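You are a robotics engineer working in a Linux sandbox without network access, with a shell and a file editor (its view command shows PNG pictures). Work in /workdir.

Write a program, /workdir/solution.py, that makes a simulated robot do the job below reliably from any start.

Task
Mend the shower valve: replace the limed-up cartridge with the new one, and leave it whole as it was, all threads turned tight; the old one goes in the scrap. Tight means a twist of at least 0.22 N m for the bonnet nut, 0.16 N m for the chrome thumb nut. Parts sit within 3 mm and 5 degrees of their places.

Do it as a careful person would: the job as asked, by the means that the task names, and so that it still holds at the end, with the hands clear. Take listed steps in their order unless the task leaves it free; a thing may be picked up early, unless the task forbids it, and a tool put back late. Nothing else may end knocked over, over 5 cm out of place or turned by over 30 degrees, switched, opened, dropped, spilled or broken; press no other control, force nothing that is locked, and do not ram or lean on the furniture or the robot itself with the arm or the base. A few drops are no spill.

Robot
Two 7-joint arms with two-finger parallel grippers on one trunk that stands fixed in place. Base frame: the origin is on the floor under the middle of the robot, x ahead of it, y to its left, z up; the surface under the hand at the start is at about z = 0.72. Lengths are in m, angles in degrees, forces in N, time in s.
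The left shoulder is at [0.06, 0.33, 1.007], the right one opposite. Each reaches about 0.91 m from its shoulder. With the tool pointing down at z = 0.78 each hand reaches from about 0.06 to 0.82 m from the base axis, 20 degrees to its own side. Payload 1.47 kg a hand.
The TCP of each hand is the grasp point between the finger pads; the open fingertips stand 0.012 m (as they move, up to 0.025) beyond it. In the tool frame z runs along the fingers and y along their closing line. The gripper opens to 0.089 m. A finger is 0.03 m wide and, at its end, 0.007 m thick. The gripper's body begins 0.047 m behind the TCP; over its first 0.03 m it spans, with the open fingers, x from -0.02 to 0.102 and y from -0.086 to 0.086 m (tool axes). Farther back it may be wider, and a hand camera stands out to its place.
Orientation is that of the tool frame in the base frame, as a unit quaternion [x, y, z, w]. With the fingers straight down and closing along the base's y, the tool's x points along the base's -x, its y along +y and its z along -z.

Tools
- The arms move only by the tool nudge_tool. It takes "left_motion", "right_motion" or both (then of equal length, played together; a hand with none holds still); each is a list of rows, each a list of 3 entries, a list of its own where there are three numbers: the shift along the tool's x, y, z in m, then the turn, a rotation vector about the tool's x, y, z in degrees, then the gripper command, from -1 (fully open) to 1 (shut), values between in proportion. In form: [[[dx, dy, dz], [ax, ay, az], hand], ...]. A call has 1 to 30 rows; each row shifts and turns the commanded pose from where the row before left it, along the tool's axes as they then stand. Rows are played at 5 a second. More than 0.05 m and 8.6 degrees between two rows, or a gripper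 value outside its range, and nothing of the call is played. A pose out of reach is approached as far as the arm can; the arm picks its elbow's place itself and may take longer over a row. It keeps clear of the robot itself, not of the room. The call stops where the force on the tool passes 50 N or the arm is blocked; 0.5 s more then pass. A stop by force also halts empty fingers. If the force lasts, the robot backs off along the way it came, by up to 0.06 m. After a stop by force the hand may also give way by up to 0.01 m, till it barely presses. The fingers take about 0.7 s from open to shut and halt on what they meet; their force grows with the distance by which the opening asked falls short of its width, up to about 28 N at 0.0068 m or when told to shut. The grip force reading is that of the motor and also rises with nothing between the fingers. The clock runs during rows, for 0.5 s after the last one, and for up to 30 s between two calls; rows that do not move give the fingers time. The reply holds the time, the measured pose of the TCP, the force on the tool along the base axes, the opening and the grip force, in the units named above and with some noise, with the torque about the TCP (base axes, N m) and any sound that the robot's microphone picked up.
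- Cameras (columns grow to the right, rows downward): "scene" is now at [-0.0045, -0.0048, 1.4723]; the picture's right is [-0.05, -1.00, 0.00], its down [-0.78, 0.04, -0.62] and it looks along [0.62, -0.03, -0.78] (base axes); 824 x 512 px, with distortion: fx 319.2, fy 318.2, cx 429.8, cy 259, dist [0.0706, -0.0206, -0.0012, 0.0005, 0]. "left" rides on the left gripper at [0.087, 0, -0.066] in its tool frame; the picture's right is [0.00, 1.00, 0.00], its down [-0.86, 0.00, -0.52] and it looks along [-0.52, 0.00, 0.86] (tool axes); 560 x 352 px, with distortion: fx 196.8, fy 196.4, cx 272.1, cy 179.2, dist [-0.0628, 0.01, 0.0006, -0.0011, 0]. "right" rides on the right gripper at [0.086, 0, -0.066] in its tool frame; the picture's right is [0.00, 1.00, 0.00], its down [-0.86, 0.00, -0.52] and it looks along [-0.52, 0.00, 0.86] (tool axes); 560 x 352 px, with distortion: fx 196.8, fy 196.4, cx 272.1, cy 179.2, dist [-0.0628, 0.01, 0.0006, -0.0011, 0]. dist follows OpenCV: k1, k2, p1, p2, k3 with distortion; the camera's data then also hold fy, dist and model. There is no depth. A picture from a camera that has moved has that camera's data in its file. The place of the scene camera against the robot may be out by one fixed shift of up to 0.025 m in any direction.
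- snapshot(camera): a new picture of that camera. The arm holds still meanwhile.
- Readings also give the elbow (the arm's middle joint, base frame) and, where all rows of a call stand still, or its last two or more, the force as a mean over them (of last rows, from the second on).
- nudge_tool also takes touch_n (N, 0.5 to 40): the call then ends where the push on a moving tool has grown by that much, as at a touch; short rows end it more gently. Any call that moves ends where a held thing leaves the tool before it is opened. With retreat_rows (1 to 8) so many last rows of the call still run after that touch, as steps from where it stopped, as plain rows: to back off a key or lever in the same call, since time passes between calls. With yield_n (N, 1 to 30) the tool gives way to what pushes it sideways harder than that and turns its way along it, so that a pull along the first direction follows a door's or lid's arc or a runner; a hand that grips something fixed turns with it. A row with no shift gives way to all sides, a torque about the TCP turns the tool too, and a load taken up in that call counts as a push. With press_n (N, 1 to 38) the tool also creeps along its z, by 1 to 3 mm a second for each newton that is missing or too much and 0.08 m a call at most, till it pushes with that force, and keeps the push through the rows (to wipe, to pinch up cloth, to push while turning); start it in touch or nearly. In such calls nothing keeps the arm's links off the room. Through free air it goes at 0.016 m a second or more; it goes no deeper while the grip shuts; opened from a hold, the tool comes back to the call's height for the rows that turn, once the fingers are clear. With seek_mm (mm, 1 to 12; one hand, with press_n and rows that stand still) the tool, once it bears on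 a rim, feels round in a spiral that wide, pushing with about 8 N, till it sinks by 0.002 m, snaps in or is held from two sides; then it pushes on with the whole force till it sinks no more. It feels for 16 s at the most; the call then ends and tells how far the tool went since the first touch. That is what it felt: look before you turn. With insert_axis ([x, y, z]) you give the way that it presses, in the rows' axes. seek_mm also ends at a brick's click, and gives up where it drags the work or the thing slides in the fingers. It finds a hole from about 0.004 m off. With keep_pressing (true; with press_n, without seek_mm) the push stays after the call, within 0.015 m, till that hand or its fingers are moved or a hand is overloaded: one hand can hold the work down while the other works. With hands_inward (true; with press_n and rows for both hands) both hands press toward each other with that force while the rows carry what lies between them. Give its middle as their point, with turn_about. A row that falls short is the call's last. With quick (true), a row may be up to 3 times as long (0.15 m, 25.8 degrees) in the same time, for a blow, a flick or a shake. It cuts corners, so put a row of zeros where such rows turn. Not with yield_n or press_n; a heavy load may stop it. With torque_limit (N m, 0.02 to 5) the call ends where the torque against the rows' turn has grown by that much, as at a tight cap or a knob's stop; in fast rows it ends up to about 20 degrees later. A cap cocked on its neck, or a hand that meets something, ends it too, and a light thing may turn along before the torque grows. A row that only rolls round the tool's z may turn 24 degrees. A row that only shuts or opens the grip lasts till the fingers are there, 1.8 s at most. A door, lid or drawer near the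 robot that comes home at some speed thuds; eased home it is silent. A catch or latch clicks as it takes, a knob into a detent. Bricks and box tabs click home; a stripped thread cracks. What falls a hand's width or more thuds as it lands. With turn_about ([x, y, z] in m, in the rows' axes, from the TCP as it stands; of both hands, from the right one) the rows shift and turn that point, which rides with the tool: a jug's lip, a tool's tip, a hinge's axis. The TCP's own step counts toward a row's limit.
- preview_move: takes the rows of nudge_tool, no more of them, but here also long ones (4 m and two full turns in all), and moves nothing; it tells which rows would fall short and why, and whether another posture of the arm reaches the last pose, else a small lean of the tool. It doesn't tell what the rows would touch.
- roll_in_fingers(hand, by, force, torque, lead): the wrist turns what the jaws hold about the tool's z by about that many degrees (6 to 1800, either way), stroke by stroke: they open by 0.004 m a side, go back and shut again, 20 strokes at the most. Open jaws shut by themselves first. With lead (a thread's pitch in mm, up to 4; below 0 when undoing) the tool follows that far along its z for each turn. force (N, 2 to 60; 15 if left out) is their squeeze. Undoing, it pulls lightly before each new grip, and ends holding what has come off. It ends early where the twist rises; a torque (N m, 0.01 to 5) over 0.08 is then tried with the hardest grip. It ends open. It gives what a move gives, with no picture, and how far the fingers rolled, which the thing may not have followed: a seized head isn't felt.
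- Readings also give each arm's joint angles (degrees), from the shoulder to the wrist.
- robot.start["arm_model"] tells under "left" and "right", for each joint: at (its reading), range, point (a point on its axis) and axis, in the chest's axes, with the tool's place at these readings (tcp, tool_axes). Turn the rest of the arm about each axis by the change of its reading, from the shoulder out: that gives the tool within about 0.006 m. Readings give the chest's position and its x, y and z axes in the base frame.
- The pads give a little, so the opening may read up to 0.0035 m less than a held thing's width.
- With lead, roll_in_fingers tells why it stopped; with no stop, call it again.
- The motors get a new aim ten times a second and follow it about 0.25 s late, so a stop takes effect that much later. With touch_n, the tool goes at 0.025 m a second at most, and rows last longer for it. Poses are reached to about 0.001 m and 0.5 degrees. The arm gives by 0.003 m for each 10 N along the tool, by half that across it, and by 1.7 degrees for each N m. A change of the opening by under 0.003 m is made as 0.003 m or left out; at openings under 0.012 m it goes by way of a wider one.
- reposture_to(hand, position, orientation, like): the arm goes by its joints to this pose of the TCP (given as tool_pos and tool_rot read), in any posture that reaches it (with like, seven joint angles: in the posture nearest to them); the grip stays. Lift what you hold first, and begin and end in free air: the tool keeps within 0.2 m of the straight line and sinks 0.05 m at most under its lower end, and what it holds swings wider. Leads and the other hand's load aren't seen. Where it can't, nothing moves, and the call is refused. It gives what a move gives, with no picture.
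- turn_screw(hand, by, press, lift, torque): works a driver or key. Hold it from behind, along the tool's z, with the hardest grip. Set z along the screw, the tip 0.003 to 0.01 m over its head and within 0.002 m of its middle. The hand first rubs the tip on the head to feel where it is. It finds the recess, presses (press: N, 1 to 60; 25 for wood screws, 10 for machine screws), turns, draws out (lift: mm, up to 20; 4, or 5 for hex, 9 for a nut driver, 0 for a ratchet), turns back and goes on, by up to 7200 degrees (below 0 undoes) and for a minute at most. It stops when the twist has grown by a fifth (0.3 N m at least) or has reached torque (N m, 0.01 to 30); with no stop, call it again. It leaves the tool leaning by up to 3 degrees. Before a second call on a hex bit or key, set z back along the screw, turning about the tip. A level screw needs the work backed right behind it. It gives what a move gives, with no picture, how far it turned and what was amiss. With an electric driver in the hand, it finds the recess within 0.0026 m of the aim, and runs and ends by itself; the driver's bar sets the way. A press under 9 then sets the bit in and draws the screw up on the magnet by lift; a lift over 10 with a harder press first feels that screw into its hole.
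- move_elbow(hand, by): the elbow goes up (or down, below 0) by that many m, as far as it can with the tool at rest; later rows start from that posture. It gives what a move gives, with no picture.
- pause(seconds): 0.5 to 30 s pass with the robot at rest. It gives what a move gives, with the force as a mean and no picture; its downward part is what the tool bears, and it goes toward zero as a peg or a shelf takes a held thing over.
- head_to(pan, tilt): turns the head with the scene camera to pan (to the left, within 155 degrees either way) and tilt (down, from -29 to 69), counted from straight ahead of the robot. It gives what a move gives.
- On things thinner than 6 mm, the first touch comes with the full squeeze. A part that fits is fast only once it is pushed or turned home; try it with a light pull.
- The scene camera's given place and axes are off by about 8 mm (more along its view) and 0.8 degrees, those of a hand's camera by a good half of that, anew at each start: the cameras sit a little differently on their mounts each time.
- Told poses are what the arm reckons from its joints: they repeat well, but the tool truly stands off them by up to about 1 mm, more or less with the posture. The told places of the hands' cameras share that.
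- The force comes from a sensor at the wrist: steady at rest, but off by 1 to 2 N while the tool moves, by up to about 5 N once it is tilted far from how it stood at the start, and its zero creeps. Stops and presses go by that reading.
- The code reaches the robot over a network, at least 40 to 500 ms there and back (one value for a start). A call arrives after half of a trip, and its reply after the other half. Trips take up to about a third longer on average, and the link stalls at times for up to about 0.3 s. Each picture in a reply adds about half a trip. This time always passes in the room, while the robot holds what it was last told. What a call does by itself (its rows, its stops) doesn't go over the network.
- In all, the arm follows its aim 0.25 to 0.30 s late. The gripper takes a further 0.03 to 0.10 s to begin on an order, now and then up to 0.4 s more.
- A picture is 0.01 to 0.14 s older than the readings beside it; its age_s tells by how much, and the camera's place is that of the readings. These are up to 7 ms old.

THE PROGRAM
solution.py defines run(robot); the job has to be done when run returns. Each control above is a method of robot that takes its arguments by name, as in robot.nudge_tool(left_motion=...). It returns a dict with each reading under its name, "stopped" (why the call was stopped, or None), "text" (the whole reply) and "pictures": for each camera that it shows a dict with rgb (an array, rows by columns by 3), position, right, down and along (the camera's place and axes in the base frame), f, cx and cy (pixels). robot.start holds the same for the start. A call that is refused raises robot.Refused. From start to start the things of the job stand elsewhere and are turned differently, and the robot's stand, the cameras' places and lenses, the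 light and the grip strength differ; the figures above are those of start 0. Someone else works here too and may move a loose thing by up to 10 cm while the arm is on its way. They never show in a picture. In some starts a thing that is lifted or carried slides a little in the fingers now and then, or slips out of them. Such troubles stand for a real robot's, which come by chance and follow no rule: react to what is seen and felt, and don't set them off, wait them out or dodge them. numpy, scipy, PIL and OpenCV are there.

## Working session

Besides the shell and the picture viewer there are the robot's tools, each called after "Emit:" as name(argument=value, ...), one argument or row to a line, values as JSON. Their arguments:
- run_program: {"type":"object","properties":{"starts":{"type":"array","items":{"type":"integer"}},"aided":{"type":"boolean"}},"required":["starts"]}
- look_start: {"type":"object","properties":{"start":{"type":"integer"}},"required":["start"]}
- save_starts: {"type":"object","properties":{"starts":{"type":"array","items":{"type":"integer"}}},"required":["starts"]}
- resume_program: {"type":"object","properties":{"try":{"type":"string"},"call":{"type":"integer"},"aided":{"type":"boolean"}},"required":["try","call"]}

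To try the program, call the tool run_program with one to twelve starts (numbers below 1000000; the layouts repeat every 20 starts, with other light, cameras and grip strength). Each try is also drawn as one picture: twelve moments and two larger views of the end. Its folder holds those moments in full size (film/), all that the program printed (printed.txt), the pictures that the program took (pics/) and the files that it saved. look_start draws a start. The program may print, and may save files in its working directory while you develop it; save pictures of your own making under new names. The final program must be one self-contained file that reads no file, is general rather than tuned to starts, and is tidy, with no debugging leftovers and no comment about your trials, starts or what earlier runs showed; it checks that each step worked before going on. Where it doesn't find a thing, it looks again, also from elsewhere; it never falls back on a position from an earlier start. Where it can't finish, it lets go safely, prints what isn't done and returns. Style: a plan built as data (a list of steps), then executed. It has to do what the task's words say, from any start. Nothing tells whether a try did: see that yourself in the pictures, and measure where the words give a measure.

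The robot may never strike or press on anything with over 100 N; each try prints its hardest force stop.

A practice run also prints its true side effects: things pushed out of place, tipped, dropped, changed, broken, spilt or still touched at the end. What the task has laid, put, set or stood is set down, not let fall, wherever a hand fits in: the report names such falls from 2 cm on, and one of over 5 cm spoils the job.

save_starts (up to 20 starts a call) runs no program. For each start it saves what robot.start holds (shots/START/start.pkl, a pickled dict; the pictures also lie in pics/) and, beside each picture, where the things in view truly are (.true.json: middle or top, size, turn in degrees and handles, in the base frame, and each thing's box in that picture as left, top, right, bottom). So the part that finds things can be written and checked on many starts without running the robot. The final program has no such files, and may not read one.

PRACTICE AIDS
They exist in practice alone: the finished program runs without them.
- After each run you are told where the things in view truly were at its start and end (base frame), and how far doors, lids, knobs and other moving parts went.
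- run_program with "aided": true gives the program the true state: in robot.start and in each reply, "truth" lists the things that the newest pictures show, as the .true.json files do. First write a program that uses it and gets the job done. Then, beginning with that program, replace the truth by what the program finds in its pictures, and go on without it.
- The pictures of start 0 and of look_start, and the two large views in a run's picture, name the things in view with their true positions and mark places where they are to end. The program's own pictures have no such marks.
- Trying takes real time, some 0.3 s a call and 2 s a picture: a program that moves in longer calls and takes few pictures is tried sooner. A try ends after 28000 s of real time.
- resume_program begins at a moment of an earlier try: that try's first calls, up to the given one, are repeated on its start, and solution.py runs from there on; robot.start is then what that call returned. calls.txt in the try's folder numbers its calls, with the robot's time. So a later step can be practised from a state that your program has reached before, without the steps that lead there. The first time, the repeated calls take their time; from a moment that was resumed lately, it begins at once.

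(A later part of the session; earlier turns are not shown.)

View /workdir/pics/m0.png

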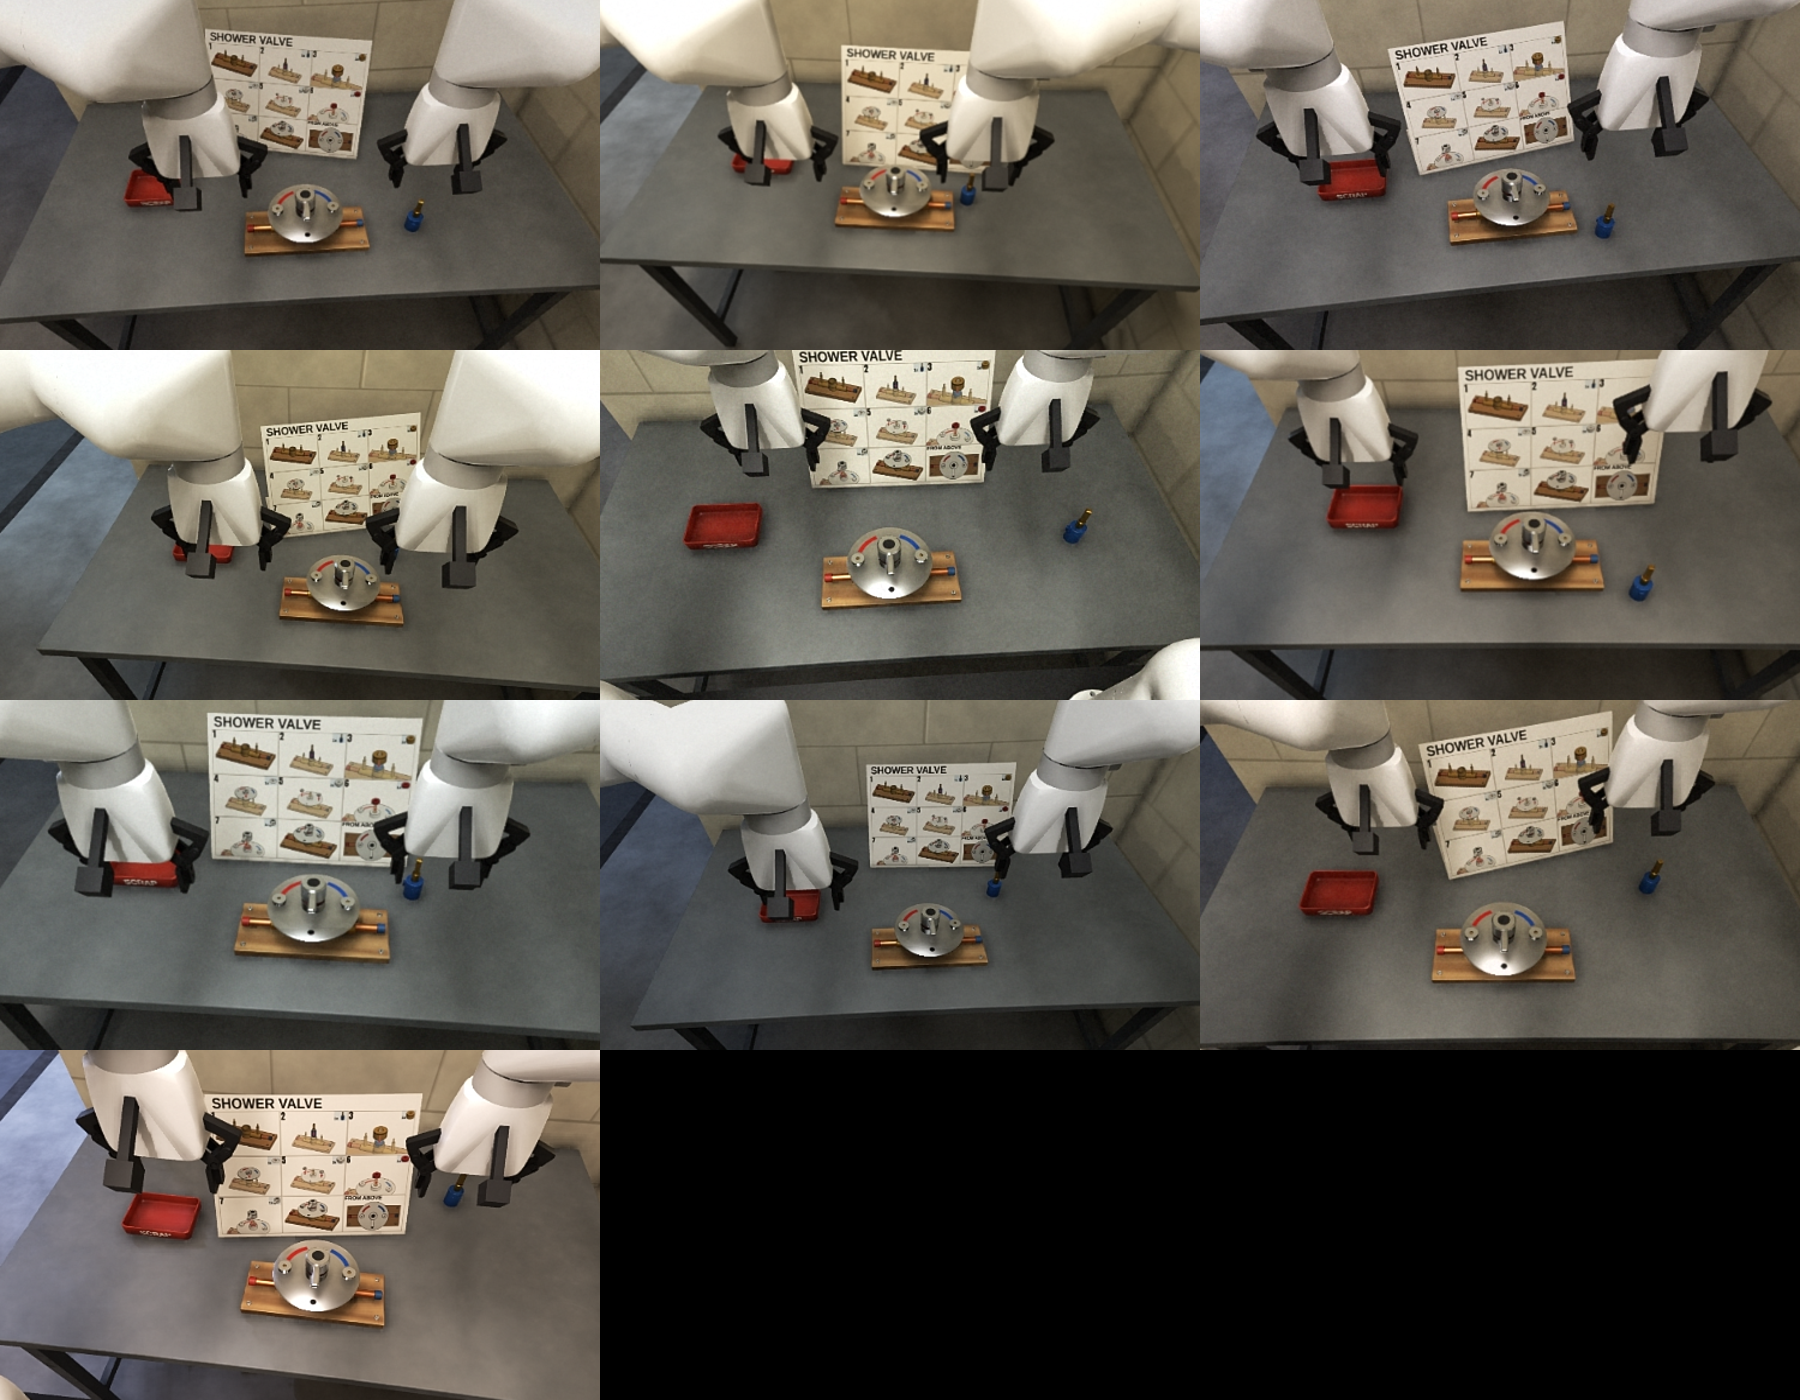

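View /workdir/pics/m1.png

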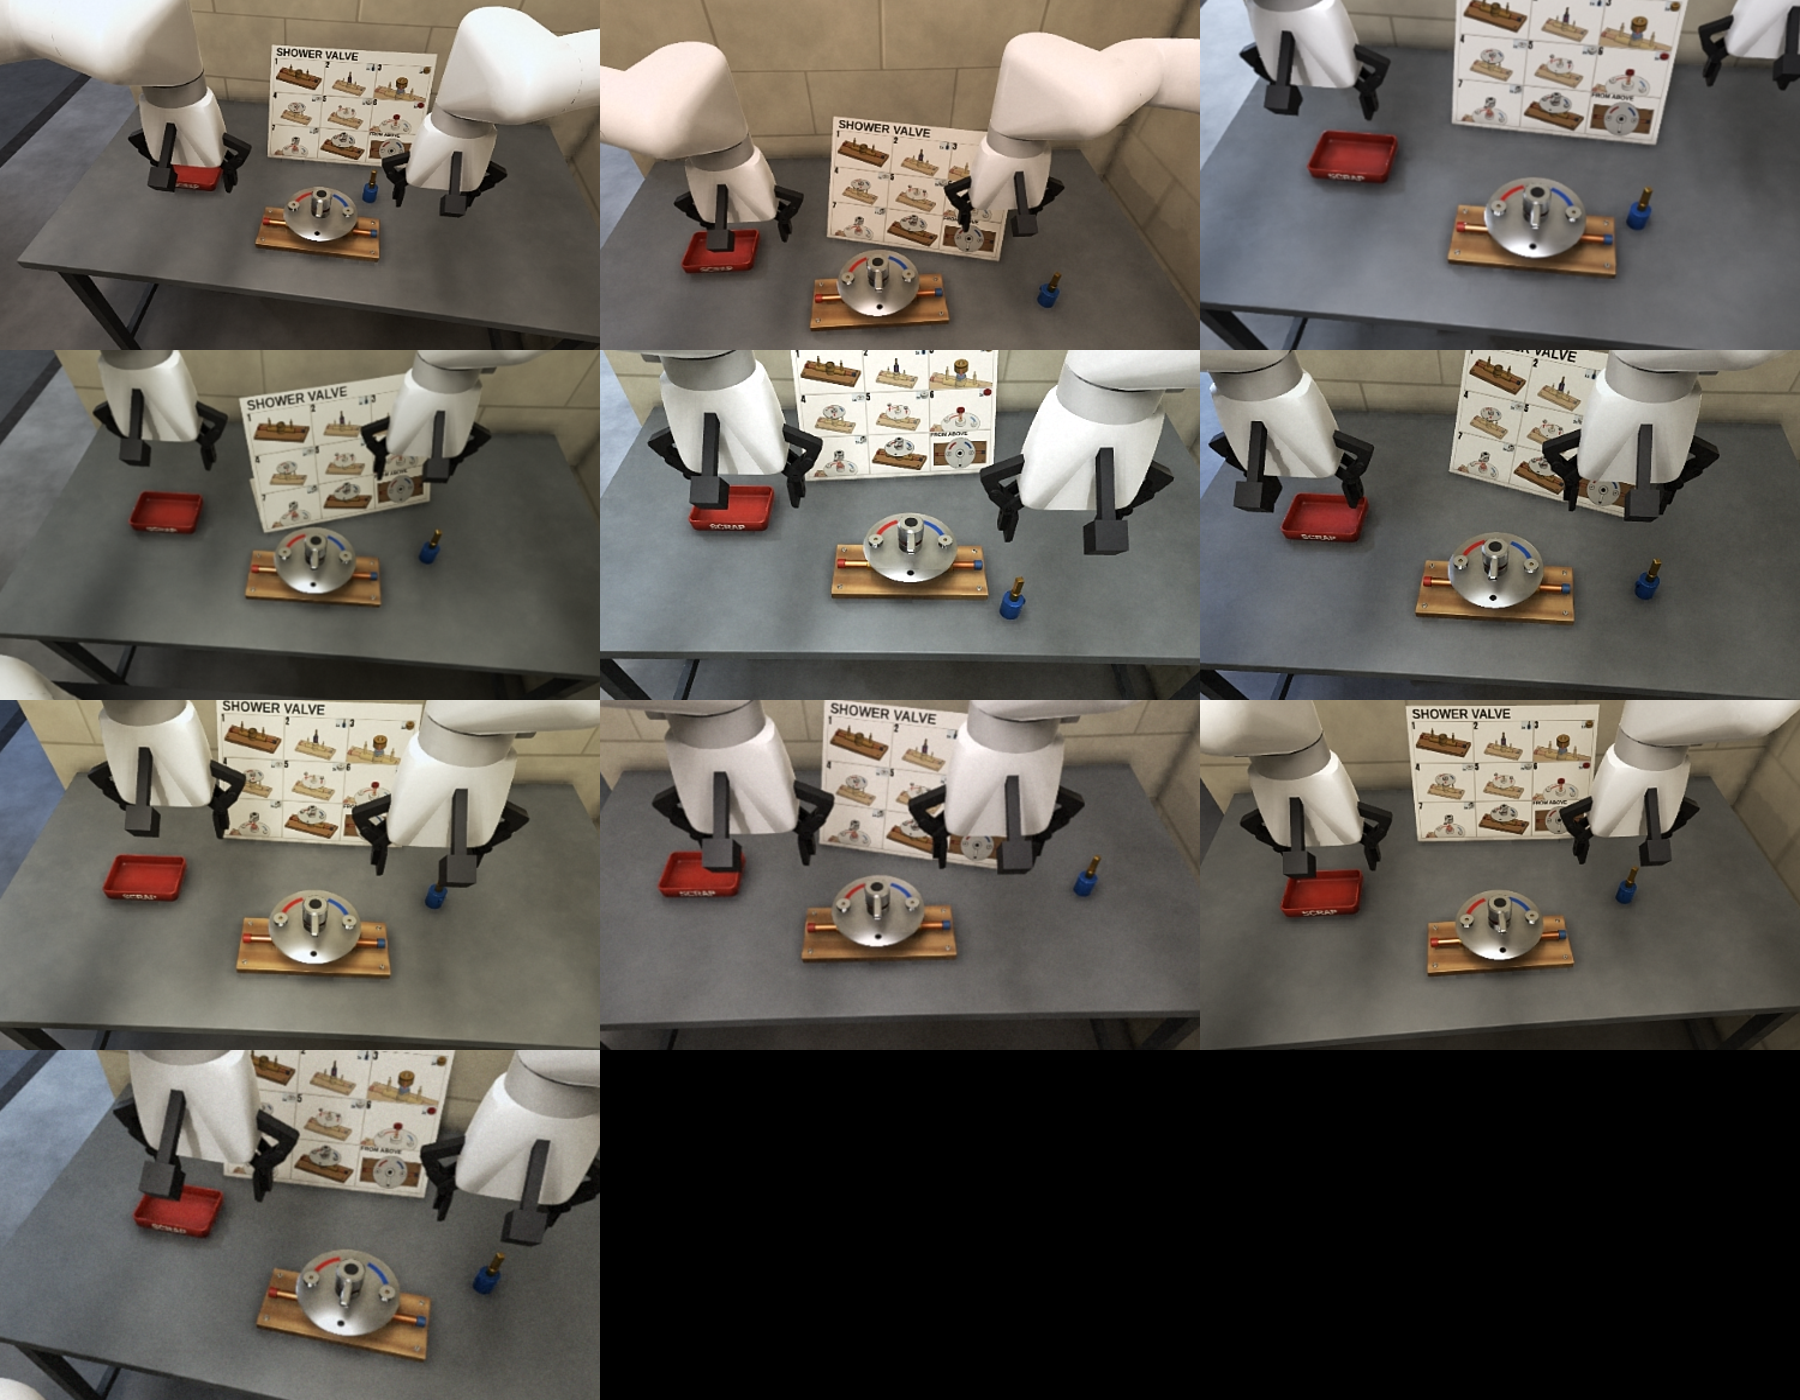

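```bash
mkdir -p /workdir/dev && cd /workdir/dev && cat > lib0.py <<'EOF'
import numpy as np, cv2, pickle
from scipy.spatial.transform import Rotation as Rot

DOWN = np.diag([-1.0, 1.0, -1.0])
def Rz(d): return Rot.from_euler('z', d, degrees=True).as_matrix()
def Ry(d): return Rot.from_euler('y', d, degrees=True).as_matrix()
def Rx(d): return Rot.from_euler('x', d, degrees=True).as_matrix()
def down(yaw=0.0, pitch=0.0): return Rz(yaw) @ Ry(-pitch) @ DOWN
def gripcmd(gap): return float(np.clip(1 - 2 * gap / 0.089, -1, 1))

class Bot:
    def __init__(s, robot):
        s.r = robot; s.last = robot.start; s.n = 0
        s.grip = {h: (1.0 if s.last[h+'_gripper_force'] > 5 else gripcmd(s.last[h+'_finger_gap'])) for h in ('left', 'right')}
    def pos(s, h): return np.array(s.last[h + '_tool_pos'], float)
    def rot(s, h): return Rot.from_quat(s.last[h + '_tool_rot']).as_matrix()
    def rep(s, h, tag=''):
        l = s.last; R = s.rot(h)
        e = Rot.from_matrix(R @ DOWN.T).as_euler('xyz', degrees=True)
        print(tag, 't', l['time_s'], h, 'p', l[h+'_tool_pos'], 'e', np.round(e, 1), 'F', l[h+'_wrist_force'], 'T', l[h+'_wrist_torque'], 'gap', l[h+'_finger_gap'], l[h+'_gripper_force'], 'j', l[h+'_joint angles'], 'stop', l['stopped'])
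        extra = [x for x in l['text'].split('\n') if not x.startswith(('left_', 'right_', 'chest', 'head pan', 'time_s'))]
        if extra: print('    >>', ' | '.join(extra))
    def call(s, name, **k):
        s.last = getattr(s.r, name)(**k); return s.last
    def rows(s, h, p, R, step=0.03, turn=8.0, n=None, p0=None, R0=None):
        p0 = s.pos(h) if p0 is None else p0; R0 = s.rot(h) if R0 is None else R0
        rv = Rot.from_matrix(R0.T @ R).as_rotvec()
        if n is None:
            n = max(1, int(np.ceil(max(np.linalg.norm(p - p0) / step, np.degrees(np.linalg.norm(rv)) / turn))))
        out = []
        for i in range(n):
            Ri = R0 @ Rot.from_rotvec(rv * i / n).as_matrix()
            out.append([(Ri.T @ (p - p0) / n).tolist(), np.degrees(rv / n).tolist(), s.grip[h]])
        return out
    def move(s, h, p=None, R=None, gap=None, step=0.03, turn=8.0, still=0, tag='move', **k):
        p = s.pos(h) if p is None else np.array(p, float); R = s.rot(h) if R is None else R
        if gap is not None: s.grip[h] = gripcmd(gap)
        rows = s.rows(h, p, R, step, turn) + [[[0, 0, 0], [0, 0, 0], s.grip[h]]] * still
        for i in range(0, len(rows), 30):
            s.call('nudge_tool', **{h + '_motion': rows[i:i + 30]}, **k)
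            if s.last['stopped']: break
        s.rep(h, tag)
    def jaws(s, h, gap, n=1):
        s.grip[h] = gripcmd(gap)
        s.call('nudge_tool', **{h + '_motion': [[[0, 0, 0], [0, 0, 0], s.grip[h]]] * n}); s.rep(h, 'jaws')
    def snap(s, cam, name):
        r = s.call('snapshot', camera=cam)
        p = r['pictures'][cam]
        d = dict(p); d['readings'] = {k: v for k, v in r.items() if k not in ('pictures',)}
        pickle.dump(d, open(name + '.pkl', 'wb'))
        cv2.imwrite(name + '.png', p['rgb'][:, :, ::-1])
        if 'truth' in r: print('   truth', name, r['truth'])
        return p
    def aim(s, h, target, dist, yaw=0.0, pitch=0.0):
        R = down(yaw, pitch)
        al = R @ np.array([-0.52, 0, 0.855])
        cam = np.array(target) - al * dist
        return cam - R @ np.array([0.0865, 0, -0.066]), R
EOF
cat > e1.py <<'EOF'
def run(robot):
    b = Bot(robot)
    print(robot.start.get('truth'))
    h='right'
    b.move('left', [0.35,0.40,1.05], down())
    # leaflet at (0.743,-0.035,0.853) for start 4
    c=np.array([0.743,-0.035,0.853])
    for i,(dy,dz,d) in enumerate([(0,0,0.24),(0.11,0.07,0.16),(-0.11,0.07,0.16),(0.11,-0.03,0.16),(-0.11,-0.03,0.16)]):
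        p,R=b.aim(h,c+[dz*0.5-0.02,dy,dz],d+0.03,0,20)
        b.move(h,p,R)
        b.snap(h,f'leaf{i}')
    b.move(h,[0.45,-0.2,1.0],down())
    b.snap('scene','sc')
    v=np.array([0.375,0,0.82])
    for i,(yaw,pitch,d) in enumerate([(0,0,0.2),(0,-31,0.18),(60,20,0.2),(90,35,0.2)]):
        p,R=b.aim(h,v,d,yaw,pitch)
        b.move(h,[p[0],p[1],1.0],R)
        b.move(h,p,R)
        b.snap(h,f'valve{i}')
        b.move(h,[p[0],p[1],1.0],R)
    v=np.array([0.465,-0.406,0.76])
    for i,(yaw,pitch,d) in enumerate([(0,0,0.2),(0,-31,0.2),(0,25,0.2)]):
        p,R=b.aim(h,v,d,yaw,pitch)
        b.move(h,[p[0],p[1],1.0],R)
        b.move(h,p,R)
        b.snap(h,f'cart{i}')
        b.move(h,[p[0],p[1],1.0],R)
EOF
cat lib0.py e1.py > ../solution.py
```

```text
(no output)
```

Emit:
run_program(
  starts=[4],
  aided=true,
)

```text
start 4: the program crashed; ended at 5 s after 3 calls; force stops 0; side effects: none; picture: runs/002_start4/film.png
truly, at the start (base frame, m): new cartridge middle [0.465, -0.406, 0.77], turned 159.0 degrees; face plate middle [0.375, 0.0, 0.814], turned -90.0 degrees; stop ring middle [0.375, 0.0, 0.83], turned -90.0 degrees; shower handle middle [0.355, 0.0, 0.85], turned -90.0 degrees; chrome thumb nut middle [0.375, 0.06, 0.814], turned -90.0 degrees; chrome thumb nut middle [0.375, -0.06, 0.814], turned -90.0 degrees; scrap top [0.535, 0.36, 0.724], turned -90.0 degrees; scrap tray middle [0.535, 0.36, 0.735], turned -90.0 degrees; shower valve leaflet middle [0.743, -0.035, 0.853], turned -91.0 degrees
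truly, at the end (base frame, m): new cartridge middle [0.465, -0.406, 0.77], turned 159.0 degrees; face plate middle [0.375, 0.0, 0.814], turned -90.0 degrees; shower handle middle [0.355, 0.0, 0.85], turned -90.0 degrees; chrome thumb nut middle [0.375, 0.06, 0.814], turned -90.0 degrees; chrome thumb nut middle [0.375, -0.06, 0.814], turned -90.0 degrees; scrap top [0.535, 0.36, 0.724], turned -90.0 degrees; shower valve leaflet middle [0.743, -0.035, 0.853], turned -91.0 degrees; scrap tray middle [0.535, 0.36, 0.735], turned -90.0 degrees
ze': [0.42, 0.193, 0.265], 'yaw': -91.0, 'tilt': 0, 'foot_top_z': [0.72, 0.985]}]
move t 2.6 left p [0.3494, 0.4008, 1.0507] e [0. 0. 0.] F [0.0, 0.1, -0.2] T [-0.03, 0.0, -0.01] gap 0.0888 0.0 j [35.3, -45.7, -33.4, 133.6, -23.2, 87.2, -168.2] stop None
    >> left joints allow a turn about the tool's z of: [70.0, -360.0]
move t 5.1 right p [0.6169, -0.0361, 0.9893] e [ -0.1 -19.7  -0.1] F [0.7, -0.7, -0.2] T [0.02, 0.04, 0.02] gap 0.0888 0.0 j [76.5, 28.0, -55.7, 95.7, 17.8, 50.5, -161.4] stop None
    >> right joints allow a turn about the tool's z of: [360.0, -20.0]
   truth leaf0 [{'name': 'new cartridge', 'centre': [0.465, -0.406, 0.77], 'size': [0.035, 0.039, 0.1], 'yaw': 159.0, 'tilt': 0, 'foot_top_z': [0.72, 0.82]}, {'name': 'face plate', 'centre': [0.375, 0.0, 0.814], 'size': [0.163, 0.164, 0.02], 'yaw': -90.0, 'tilt': 0, 'foot_top_z': [0.804, 0.824]}, {'name': 'shower handle', 'centre': [0.355, 0.0, 0.85], 'size': [0.044, 0.084, 0.03], 'yaw': -90.0, 'tilt': 0, 'foot_top_z': [0.835, 0.865]}, {'name': 'chrome thumb nut', 'centre': [0.375, 0.06, 0.814], 'size': [0.024, 0.024, 0.014], 'yaw': -90.0, 'tilt': 0, 'foot_top_z': [0.807, 0.821]}, {'name': 'chrome thumb nut', 'centre': [0.375, -0.06, 0.814], 'size': [0.024, 0.024,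 0.014], 'yaw': -90.0, 'tilt': 0, 'foot_top_z': [0.807, 0.821]}, {'name': 'scrap', 'top': [0.535, 0.36, 0.724], 'size': [0.14, 0.1], 'yaw': -90.0}, {'name': 'shower valve leaflet', 'centre': [0.743, -0.035, 0.853], 'size': [0.42, 0.193, 0.265], 'yaw': -91.0, 'tilt': 0, 'foot_top_z': [0.72, 0.985]}, {'name': 'scrap tray', 'centre': [0.535, 0.36, 0.735], 'size': [0.15, 0.11, 0.03], 'yaw': -90.0, 'tilt': 0, 'foot_top_z': [0.72, 0.75]}]
Traceback (most recent call last):
  File "solution.py", line 68, in run
    b.move(h,p,R)
    ~~~~~~^^^^^^^
  File "solution.py", line 38, in move
    rows = s.rows(h, p, R, step, turn) + [[[0, 0, 0], [0, 0, 0], s.grip[h]]] * still
           ~~~~~~^^^^^^^^^^^^^^^^^^^^^
  File "solution.py", line 26, in rows
    p0 = s.pos(h) if p0 is None else p0; R0 = s.rot(h) if R0 is None else R0
         ~~~~~^^^
  File "solution.py", line 15, in pos
    def pos(s, h): return np.array(s.last[h + '_tool_pos'], float)
                                   ~~~~~~^^^^^^^^^^^^^^^^^
KeyError: 'right_tool_pos'
```

```bash
cd /workdir/dev && python3 - <<'EOF'
s=open('lib0.py').read()
s=s.replace("""        r = s.call('snapshot', camera=cam)
""","""        r = s.r.snapshot(camera=cam)
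""").replace("d['readings'] = {k: v for k, v in r.items() if k not in ('pictures',)}","d['readings'] = {k: v for k, v in s.last.items() if k not in ('pictures',)}; d['truth'] = r.get('truth')")
s=s.replace("        if 'truth' in r: print('   truth', name, r['truth'])\n","        if r.get('truth') and s.verbose: print('   truth', name, short(r['truth']))\n")
s=s.replace("class Bot:\n","def short(t): return '; '.join(f\"{x['name']} {x.get('centre', x.get('top'))} {x['size']} y{x['yaw']} t{x.get('tilt')}\" for x in t)\n\nclass Bot:\n    verbose = False\n")
open('lib0.py','w').write(s)
EOF
sed -i "s/    print(robot.start.get('truth'))//" e1.py; cat lib0.py e1.py > ../solution.py; ls -R ../runs/002_start4; cat ../runs/002_start4/calls.txt
```

```text
../runs/002_start4:
calls.txt
film
film.png
leaf0.pkl
leaf0.png
pics
printed.txt
solution.py

../runs/002_start4/film:
00_0s.png
01_0s.png
02_0s.png
03_5s.png
04_5s.png
05_5s.png
06_5s.png
07_5s.png
08_5s.png
09_5s.png
10_5s.png
11_5s.png

../runs/002_start4/pics:
000_left.json
000_left.png
000_right.json
000_right.png
000_scene.json
000_scene.png
004_right.json
004_right.png
1 2.6 s nudge_tool
2 5.1 s nudge_tool
3 5.3 s snapshot
```

Emit:
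run_program(
  starts=[4],
  aided=true,
)

```text
start 4: the program ran to its end; ended at 60 s after 41 calls; force stops 0; side effects: none; picture: runs/003_start4/film.png
truly, at the start (base frame, m): new cartridge middle [0.465, -0.406, 0.77], turned 159.0 degrees; face plate middle [0.375, 0.0, 0.814], turned -90.0 degrees; stop ring middle [0.375, 0.0, 0.83], turned -90.0 degrees; shower handle middle [0.355, 0.0, 0.85], turned -90.0 degrees; chrome thumb nut middle [0.375, 0.06, 0.814], turned -90.0 degrees; chrome thumb nut middle [0.375, -0.06, 0.814], turned -90.0 degrees; scrap top [0.535, 0.36, 0.724], turned -90.0 degrees; scrap tray middle [0.535, 0.36, 0.735], turned -90.0 degrees; shower valve leaflet middle [0.743, -0.035, 0.853], turned -91.0 degrees
truly, at the end (base frame, m): new cartridge middle [0.465, -0.406, 0.77], turned 159.0 degrees; face plate middle [0.375, 0.0, 0.814], turned -90.0 degrees; shower handle middle [0.355, 0.0, 0.85], turned -90.0 degrees; chrome thumb nut middle [0.375, 0.06, 0.814], turned -90.0 degrees; chrome thumb nut middle [0.375, -0.06, 0.814], turned -90.0 degrees; scrap top [0.535, 0.36, 0.724], turned -90.0 degrees; scrap tray middle [0.535, 0.36, 0.735], turned -90.0 degrees
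hand out of reach, approached as far as the arm can: row 1 (row 1: joint 2, 7 at its end (1 is at the shoulder); short by 0.008 m and 5.0 degrees) | right joints allow a turn about the tool's z of: [360.0, 0.0]
move t 43.8 right p [0.4463, -0.4068, 1.0004] e [-0.1  0.1 -0. ] F [-0.1, 0.2, -0.2] T [-0.03, -0.02, 0.01] gap 0.0888 0.1 j [95.5, -83.4, -55.3, 120.4, -64.7, 115.6, -136.2] stop None
    >> right joints allow a turn about the tool's z of: [350.0, -40.0]
move t 45.7 right p [0.4482, -0.4046, 0.8652] e [-0.1  0.   0.1] F [0.1, -0.1, -0.1] T [0.02, 0.01, 0.01] gap 0.0888 0.1 j [89.5, -95.4, -70.8, 133.5, -80.5, 107.6, -136.5] stop None
    >> right joints allow a turn about the tool's z of: [320.0, -40.0]
move t 47.8 right p [0.4477, -0.4062, 1.0011] e [-0.1  0.   0.1] F [0.0, 0.1, -0.1] T [-0.01, 0.0, 0.0] gap 0.0888 0.0 j [96.1, -83.9, -55.0, 120.2, -65.2, 116.1, -136.1] stop None
    >> right joints allow a turn about the tool's z of: [350.0, -40.0]
move t 49.3 right p [0.5041, -0.4073, 1.0001] e [ 0.5 31.1  0. ] F [0.0, -0.3, 0.1] T [0.08, 0.01, -0.04] gap 0.0888 0.0 j [124.9, -69.9, -76.5, 75.4, -54.6, 134.3, -144.7] stop None
    >> right joints allow a turn about the tool's z of: [350.0, -40.0]
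move t 51.0 right p [0.5043, -0.4054, 0.8582] e [ 0.1 30.9 -0.1] F [0.0, 0.2, 0.0] T [0.03, 0.03, 0.0] gap 0.0888 0.1 j [119.2, -82.2, -83.5, 90.4, -64.1, 122.1, -143.2] stop None
    >> right joints allow a turn about the tool's z of: [350.0, -30.0]
move t 53.0 right p [0.5044, -0.4065, 1.0] e [-0.4 31.   0. ] F [0.3, -0.1, -0.5] T [0.06, 0.09, -0.01] gap 0.0888 0.0 j [125.3, -70.0, -76.3, 75.5, -55.2, 134.6, -144.6] stop None
    >> right joints allow a turn about the tool's z of: [350.0, -40.0]
move t 55.2 right p [0.4045, -0.4054, 0.9997] e [ -0.2 -25.2  -0.2] F [0.3, 0.1, -0.4] T [-0.06, 0.0, -0.02] gap 0.0888 0.0 j [75.8, -100.5, -46.5, 149.1, -75.5, 102.9, -137.1] stop None
    >> right joints allow a turn about the tool's z of: [360.0, -40.0]
move t 57.2 right p [0.4039, -0.4046, 0.8481] e [  0.3 -25.    0.2] F [0.2, 0.1, 0.1] T [-0.05, 0.0, -0.02] gap 0.0888 0.1 j [54.4, -96.1, -80.2, 163.2, -97.3, 78.6, -142.2] stop None
    >> right joints allow a turn about the tool's z of: [320.0, -30.0]
move t 59.4 right p [0.405, -0.4064, 1.0003] e [  0.3 -25.    0.2] F [0.2, 0.0, -0.1] T [-0.05, -0.01, -0.01] gap 0.0888 0.1 j [65.4, -89.3, -49.3, 149.4, -69.1, 89.4, -141.4] stop None
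    >> right joints allow a turn about the tool's z of: [360.0, -40.0]
```

```bash
cd /workdir; cat > dev/mont.py <<'EOF'
import sys
from PIL import Image
# usage: mont.py out cols scale [crop=l,t,r,b] files...
out,cols,sc=sys.argv[1],int(sys.argv[2]),float(sys.argv[3]); fs=sys.argv[4:]
crop=None
if fs[0].startswith('crop='): crop=tuple(map(int,fs[0][5:].split(','))); fs=fs[1:]
ims=[Image.open(f).convert('RGB') for f in fs]
if crop: ims=[i.crop(crop) for i in ims]
ims=[i.resize((int(i.width*sc),int(i.height*sc)),Image.BICUBIC) for i in ims]
w=max(i.width for i in ims);h=max(i.height for i in ims)
W=Image.new('RGB',(w*cols,h*((len(ims)+cols-1)//cols)))
for j,i in enumerate(ims): W.paste(i,((j%cols)*w,(j//cols)*h))
W.save(out)
EOF
R=runs/003_start4; python3 dev/mont.py pics/a.png 2 2.6 crop=110,20,450,300 $R/leaf[1-4].png;  python3 dev/mont.py pics/b.png 2 2.6 crop=110,20,450,300 $R/valve*.png; python3 dev/mont.py pics/c.png 3 4 crop=200,100,350,260 $R/cart*.png; cut -c1-250 $R/printed.txt | head -60
```

```text
move t 2.5 left p [0.3491, 0.4008, 1.0504] e [-0.1 -0.1 -0.1] F [0.0, 0.3, 0.3] T [-0.03, -0.01, 0.0] gap 0.0888 0.0 j [35.4, -45.9, -33.5, 133.7, -23.3, 87.2, -168.2] stop None
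    >> left joints allow a turn about the tool's z of: [70.0, -360.0]
move t 5.0 right p [0.6167, -0.0351, 0.9896] e [ -0.4 -19.9   0.1] F [0.7, -0.6, -0.1] T [0.02, 0.06, 0.02] gap 0.0888 0.0 j [77.1, 28.5, -56.4, 95.6, 18.1, 50.7, -161.5] stop None
    >> right joints allow a turn about the tool's z of: [360.0, -20.0]
move t 7.1 right p [0.7038, 0.068, 1.007] e [  0.1 -20.    0.2] F [-0.1, -0.3, 0.3] T [0.01, -0.04, 0.02] gap 0.0888 0.0 j [42.2, 62.9, -36.0, 22.7, 22.5, 80.6, -151.2] stop None
    >> right hand out of reach, approached as far as the arm can: row 5 (row 5: the arm is stretched; short by 0.011 m and 0.0 degrees) | right joints allow a turn about the tool's z of: [330.0, -20.0]
move t 9.9 right p [0.7143, -0.1455, 1.0093] e [  0.2 -20.   -0.3] F [-0.1, 0.0, -0.1] T [-0.04, -0.03, 0.0] gap 0.0888 0.1 j [45.3, 31.0, -37.7, 81.1, 16.5, 54.3, -172.2] stop None
    >> right joints allow a turn about the tool's z of: [360.0, -10.0]
move t 12.7 right p [0.6635, 0.0751, 0.9101] e [  0.1 -20.1  -0. ] F [0.3, 0.2, 0.1] T [-0.07, 0.02, -0.02] gap 0.0888 0.1 j [59.3, 48.6, -36.1, 69.3, 18.0, 52.3, -151.7] stop None
    >> right joints allow a turn about the tool's z of: [340.0, -40.0]
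move t 16.1 right p [0.6631, -0.1431, 0.9098] e [  0.2 -20.    0.1] F [0.2, 0.1, 0.0] T [-0.05, 0.01, -0.01] gap 0.0888 0.1 j [48.3, 25.5, -33.1, 104.6, 12.3, 34.9, -168.9] stop None
    >> right joints allow a turn about the tool's z of: [360.0, -20.0]
move t 18.8 right p [0.4503, -0.1992, 1.0007] e [-0.3 -0.2  0.2] F [-0.1, 0.3, -0.5] T [-0.03, -0.02, 0.01] gap 0.0888 0.0 j [56.6, -15.2, -34.4, 124.2, -9.5, 68.6, -153.6] stop None
    >> right joints allow a turn about the tool's z of: [340.0, -20.0]
move t 22.2 right p [0.3585, -0.0022, 1.0009] e [ 0.2  0.3 -0.3] F [-0.1, -0.1, -0.2] T [0.01, -0.02, 0.0] gap 0.0888 0.1 j [65.9, -6.4, -17.7, 118.0, -1.6, 68.2, -130.6] stop None
    >> right joints allow a turn about the tool's z of: [300.0, -40.0]
move t 24.3 right p [0.357, 0.0007, 0.9257] e [0.  0.1 0.1] F [0.0, 0.1, 0.0] T [-0.01, 0.0, 0.0] gap 0.0888 0.0 j [65.2, -2.0, -17.0, 126.3, -0.6, 55.8, -131.5] stop None
    >> right joints allow a turn about the tool's z of: [300.0, -40.0]
move t 25.9 right p [0.3585, -0.0003, 1.0] e [-0.1  0.   0. ] F [0.4, -0.1, -0.3] T [0.01, 0.04, -0.01] gap 0.0888 0.0 j [64.4, -6.1, -15.8, 118.0, -1.8, 68.0, -130.7] stop None
    >> right joints allow a turn about the tool's z of: [300.0, -40.0]
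move t 27.6 right p [0.4134, 0.0009, 0.9992] e [-0.3 30.9 -0.2] F [-0.4, 0.3, 0.0] T [0.02, -0.02, 0.01] gap 0.0888 0.1 j [53.1, 25.1, -25.0, 80.8, 24.7, 104.0, -152.2] stop None
    >> right joints allow a turn about the tool's z of: [350.0, -20.0]
move t 29.1 right p [0.4141, 0.0002, 0.8989] e [ 0.2 31.1  0.2] F [0.1, 0.2, 0.1] T [0.03, 0.03, -0.01] gap 0.0888 0.0 j [54.5, 29.1, -25.2, 91.7, 26.6, 90.6, -157.4] stop None
    >> right joints allow a turn about the tool's z of: [360.0, -20.0]
move t 30.8 right p [0.4145, -0.0005, 1.0004] e [ 0.3 30.9  0.1] F [-0.1, 0.0, -0.1] T [0.05, 0.03, -0.01] gap 0.0888 0.0 j [52.0, 24.8, -23.8, 80.8, 24.4, 103.9, -152.2] stop None
    >> right joints allow a turn about the tool's z of: [350.0, -20.0]
move t 33.5 right p [0.3483, -0.0445, 0.9997] e [ -0.1 -19.9  60.1] F [0.0, 0.0, 0.1] T [-0.04, -0.02, 0.01] gap 0.0888 0.0 j [89.5, -37.3, -41.8, 142.7, -27.4, 49.1, -175.4] stop None
    >> right joints allow a turn about the tool's z of: [360.0, -30.0]
move t 34.9 right p [0.3487, -0.0463, 0.913] e [  0.  -19.8  59.9] F [0.2, -0.3, 0.0] T [-0.01, -0.01, 0.02] gap 0.0888 0.2 j [101.9, -37.4, -60.8, 150.1, -44.9, 38.0, -165.2] stop None
    >> right joints allow a turn about the tool's z of: [360.0, -20.0]
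move t 36.7 right p [0.349, -0.0454, 1.0005] e [ -0.  -20.1  60. ] F [0.3, 0.0, 0.0] T [-0.04, 0.01, 0.01] gap 0.0888 0.0 j [99.9, -44.2, -49.4, 141.7, -37.9, 54.0, -167.4] stop None
    >> right joints allow a turn about the tool's z of: [360.0, -30.0]
move t 38.4 right p [0.3708, -0.0686, 0.9998] e [  0.9 -32.8  84.5] F [0.2, 0.0, -0.1] T [-0.03, -0.01, 0.01] gap 0.0888 0.1 j [136.2, -116.0, -49.3, 138.8, -79.8, 103.0, -175.5] stop None
    >> right hand out of reach, approached as far as the arm can: row 5 (row 5: joint 2, 7 at its end (1 is at the shoulder); short by 0.007 m and 6.0 degrees) | right joints allow a turn about the tool's z of: [360.0, 0.0]
move t 39.4 right p [0.3698, -0.0689, 0.9967] e [  0.8 -32.6  84.5] F [0.0, -0.3, 0.1] T [-0.01, -0.04, 0.01] gap 0.0888 0.1 j [135.8, -116.2, -49.8, 139.3, -80.1, 102.9, -175.4] stop None
    >> right hand out of reach, approached as far as the arm can: row 1 (row 1: joint 2, 7 at its end (1 is at the shoulder); short by 0.022 m and 2.0 degrees) | right joints allow a turn about the tool's z of: [360.0, 0.0]
move t 40.5 right p [0.3697, -0.0688, 0.9967] e [  0.8 -32.6  84.5] F [0.1, -0.4, 0.0] T [0.01, -0.02, 0.02] gap 0.0888 0.1 j [135.8, -116.2, -49.8, 139.3, -80.1, 102.9, -175.4] stop None
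    >> right hand out of reach, approached as far as the arm can: row 1 (row 1: joint 2, 7 at its end (1 is at the shoulder); short by 0.008 m and 5.0 degrees) | right joints allow a turn about the tool's z of: [360.0, 0.0]
move t 43.8 right p [0.4463, -0.4068, 1.0004] e [-0.1  0.1 -0. ] F [-0.1, 0.2, -0.2] T [-0.03, -0.02, 0.01] gap 0.0888 0.1 j [95.5, -83.4, -55.3, 120.4, -64.7, 115.6, -136.2] stop None
    >> right joints allow a turn about the tool's z of: [350.0, -40.0]
move t 45.7 right p [0.4482, -0.4046, 0.8652] e [-0.1  0.   0.1] F [0.1, -0.1, -0.1] T [0.02, 0.01, 0.01] gap 0.0888 0.1 j [89.5, -95.4, -70.8, 133.5, -80.5, 107.6, -136.5] stop None
    >> right joints allow a turn about the tool's z of: [320.0, -40.0]
move t 47.8 right p [0.4477, -0.4062, 1.0011] e [-0.1  0.   0.1] F [0.0, 0.1, -0.1] T [-0.01, 0.0, 0.0] gap 0.0888 0.0 j [96.1, -83.9, -55.0, 120.2, -65.2, 116.1, -136.1] stop None
    >> right joints allow a turn about the tool's z of: [350.0, -40.0]
move t 49.3 right p [0.5041, -0.4073, 1.0001] e [ 0.5 31.1  0. ] F [0.0, -0.3, 0.1] T [0.08, 0.01, -0.04] gap 0.0888 0.0 j [124.9, -69.9, -76.5, 75.4, -54.6, 134.3, -144.7] stop None
    >> right joints allow a turn about the tool's z of: [350.0, -40.0]
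move t 51.0 right p [0.5043, -0.4054, 0.8582] e [ 0.1 30.9 -0.1] F [0.0, 0.2, 0.0] T [0.03, 0.03, 0.0] gap 0.0888 0.1 j [119.2, -82.2, -83.5, 90.4, -64.1, 122.1, -143.2] stop None
    >> right joints allow a turn about the tool's z of: [350.0, -30.0]
move t 53.0 right p [0.5044, -0.4065, 1.0] e [-0.4 31.   0. ] F [0.3, -0.1, -0.5] T [0.06, 0.09, -0.01] gap 0.0888 0.0 j [125.3, -70.0, -76.3, 75.5, -55.2, 134.6, -144.6] stop None
    >> right joints allow a turn about the tool's z of: [350.0, -40.0]
move t 55.2 right p [0.4045, -0.4054, 0.9997] e [ -0.2 -25.2  -0.2] F [0.3, 0.1, -0.4] T [-0.06, 0.0, -0.02] gap 0.0888 0.0 j [75.8, -100.5, -46.5, 149.1, -75.5, 102.9, -137.1] stop None
    >> right joints allow a turn about the tool's z of: [360.0, -40.0]
move t 57.2 right p [0.4039, -0.4046, 0.8481] e [  0.3 -25.    0.2] F [0.2, 0.1, 0.1] T [-0.05, 0.0, -0.02] gap 0.0888 0.1 j [54.4, -96.1, -80.2, 163.2, -97.3, 78.6, -142.2] stop None
    >> right joints allow a turn about the tool's z of: [320.0, -30.0]
move t 59.4 right p [0.405, -0.4064, 1.0003] e [  0.3 -25.    0.2] F [0.2, 0.0, -0.1] T [-0.05, -0.01, -0.01] gap 0.0888 0.1 j [65.4, -89.3, -49.3, 149.4, -69.1, 89.4, -141.4] stop None
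    >> right joints allow a turn about the tool's z of: [360.0, -40.0]
```

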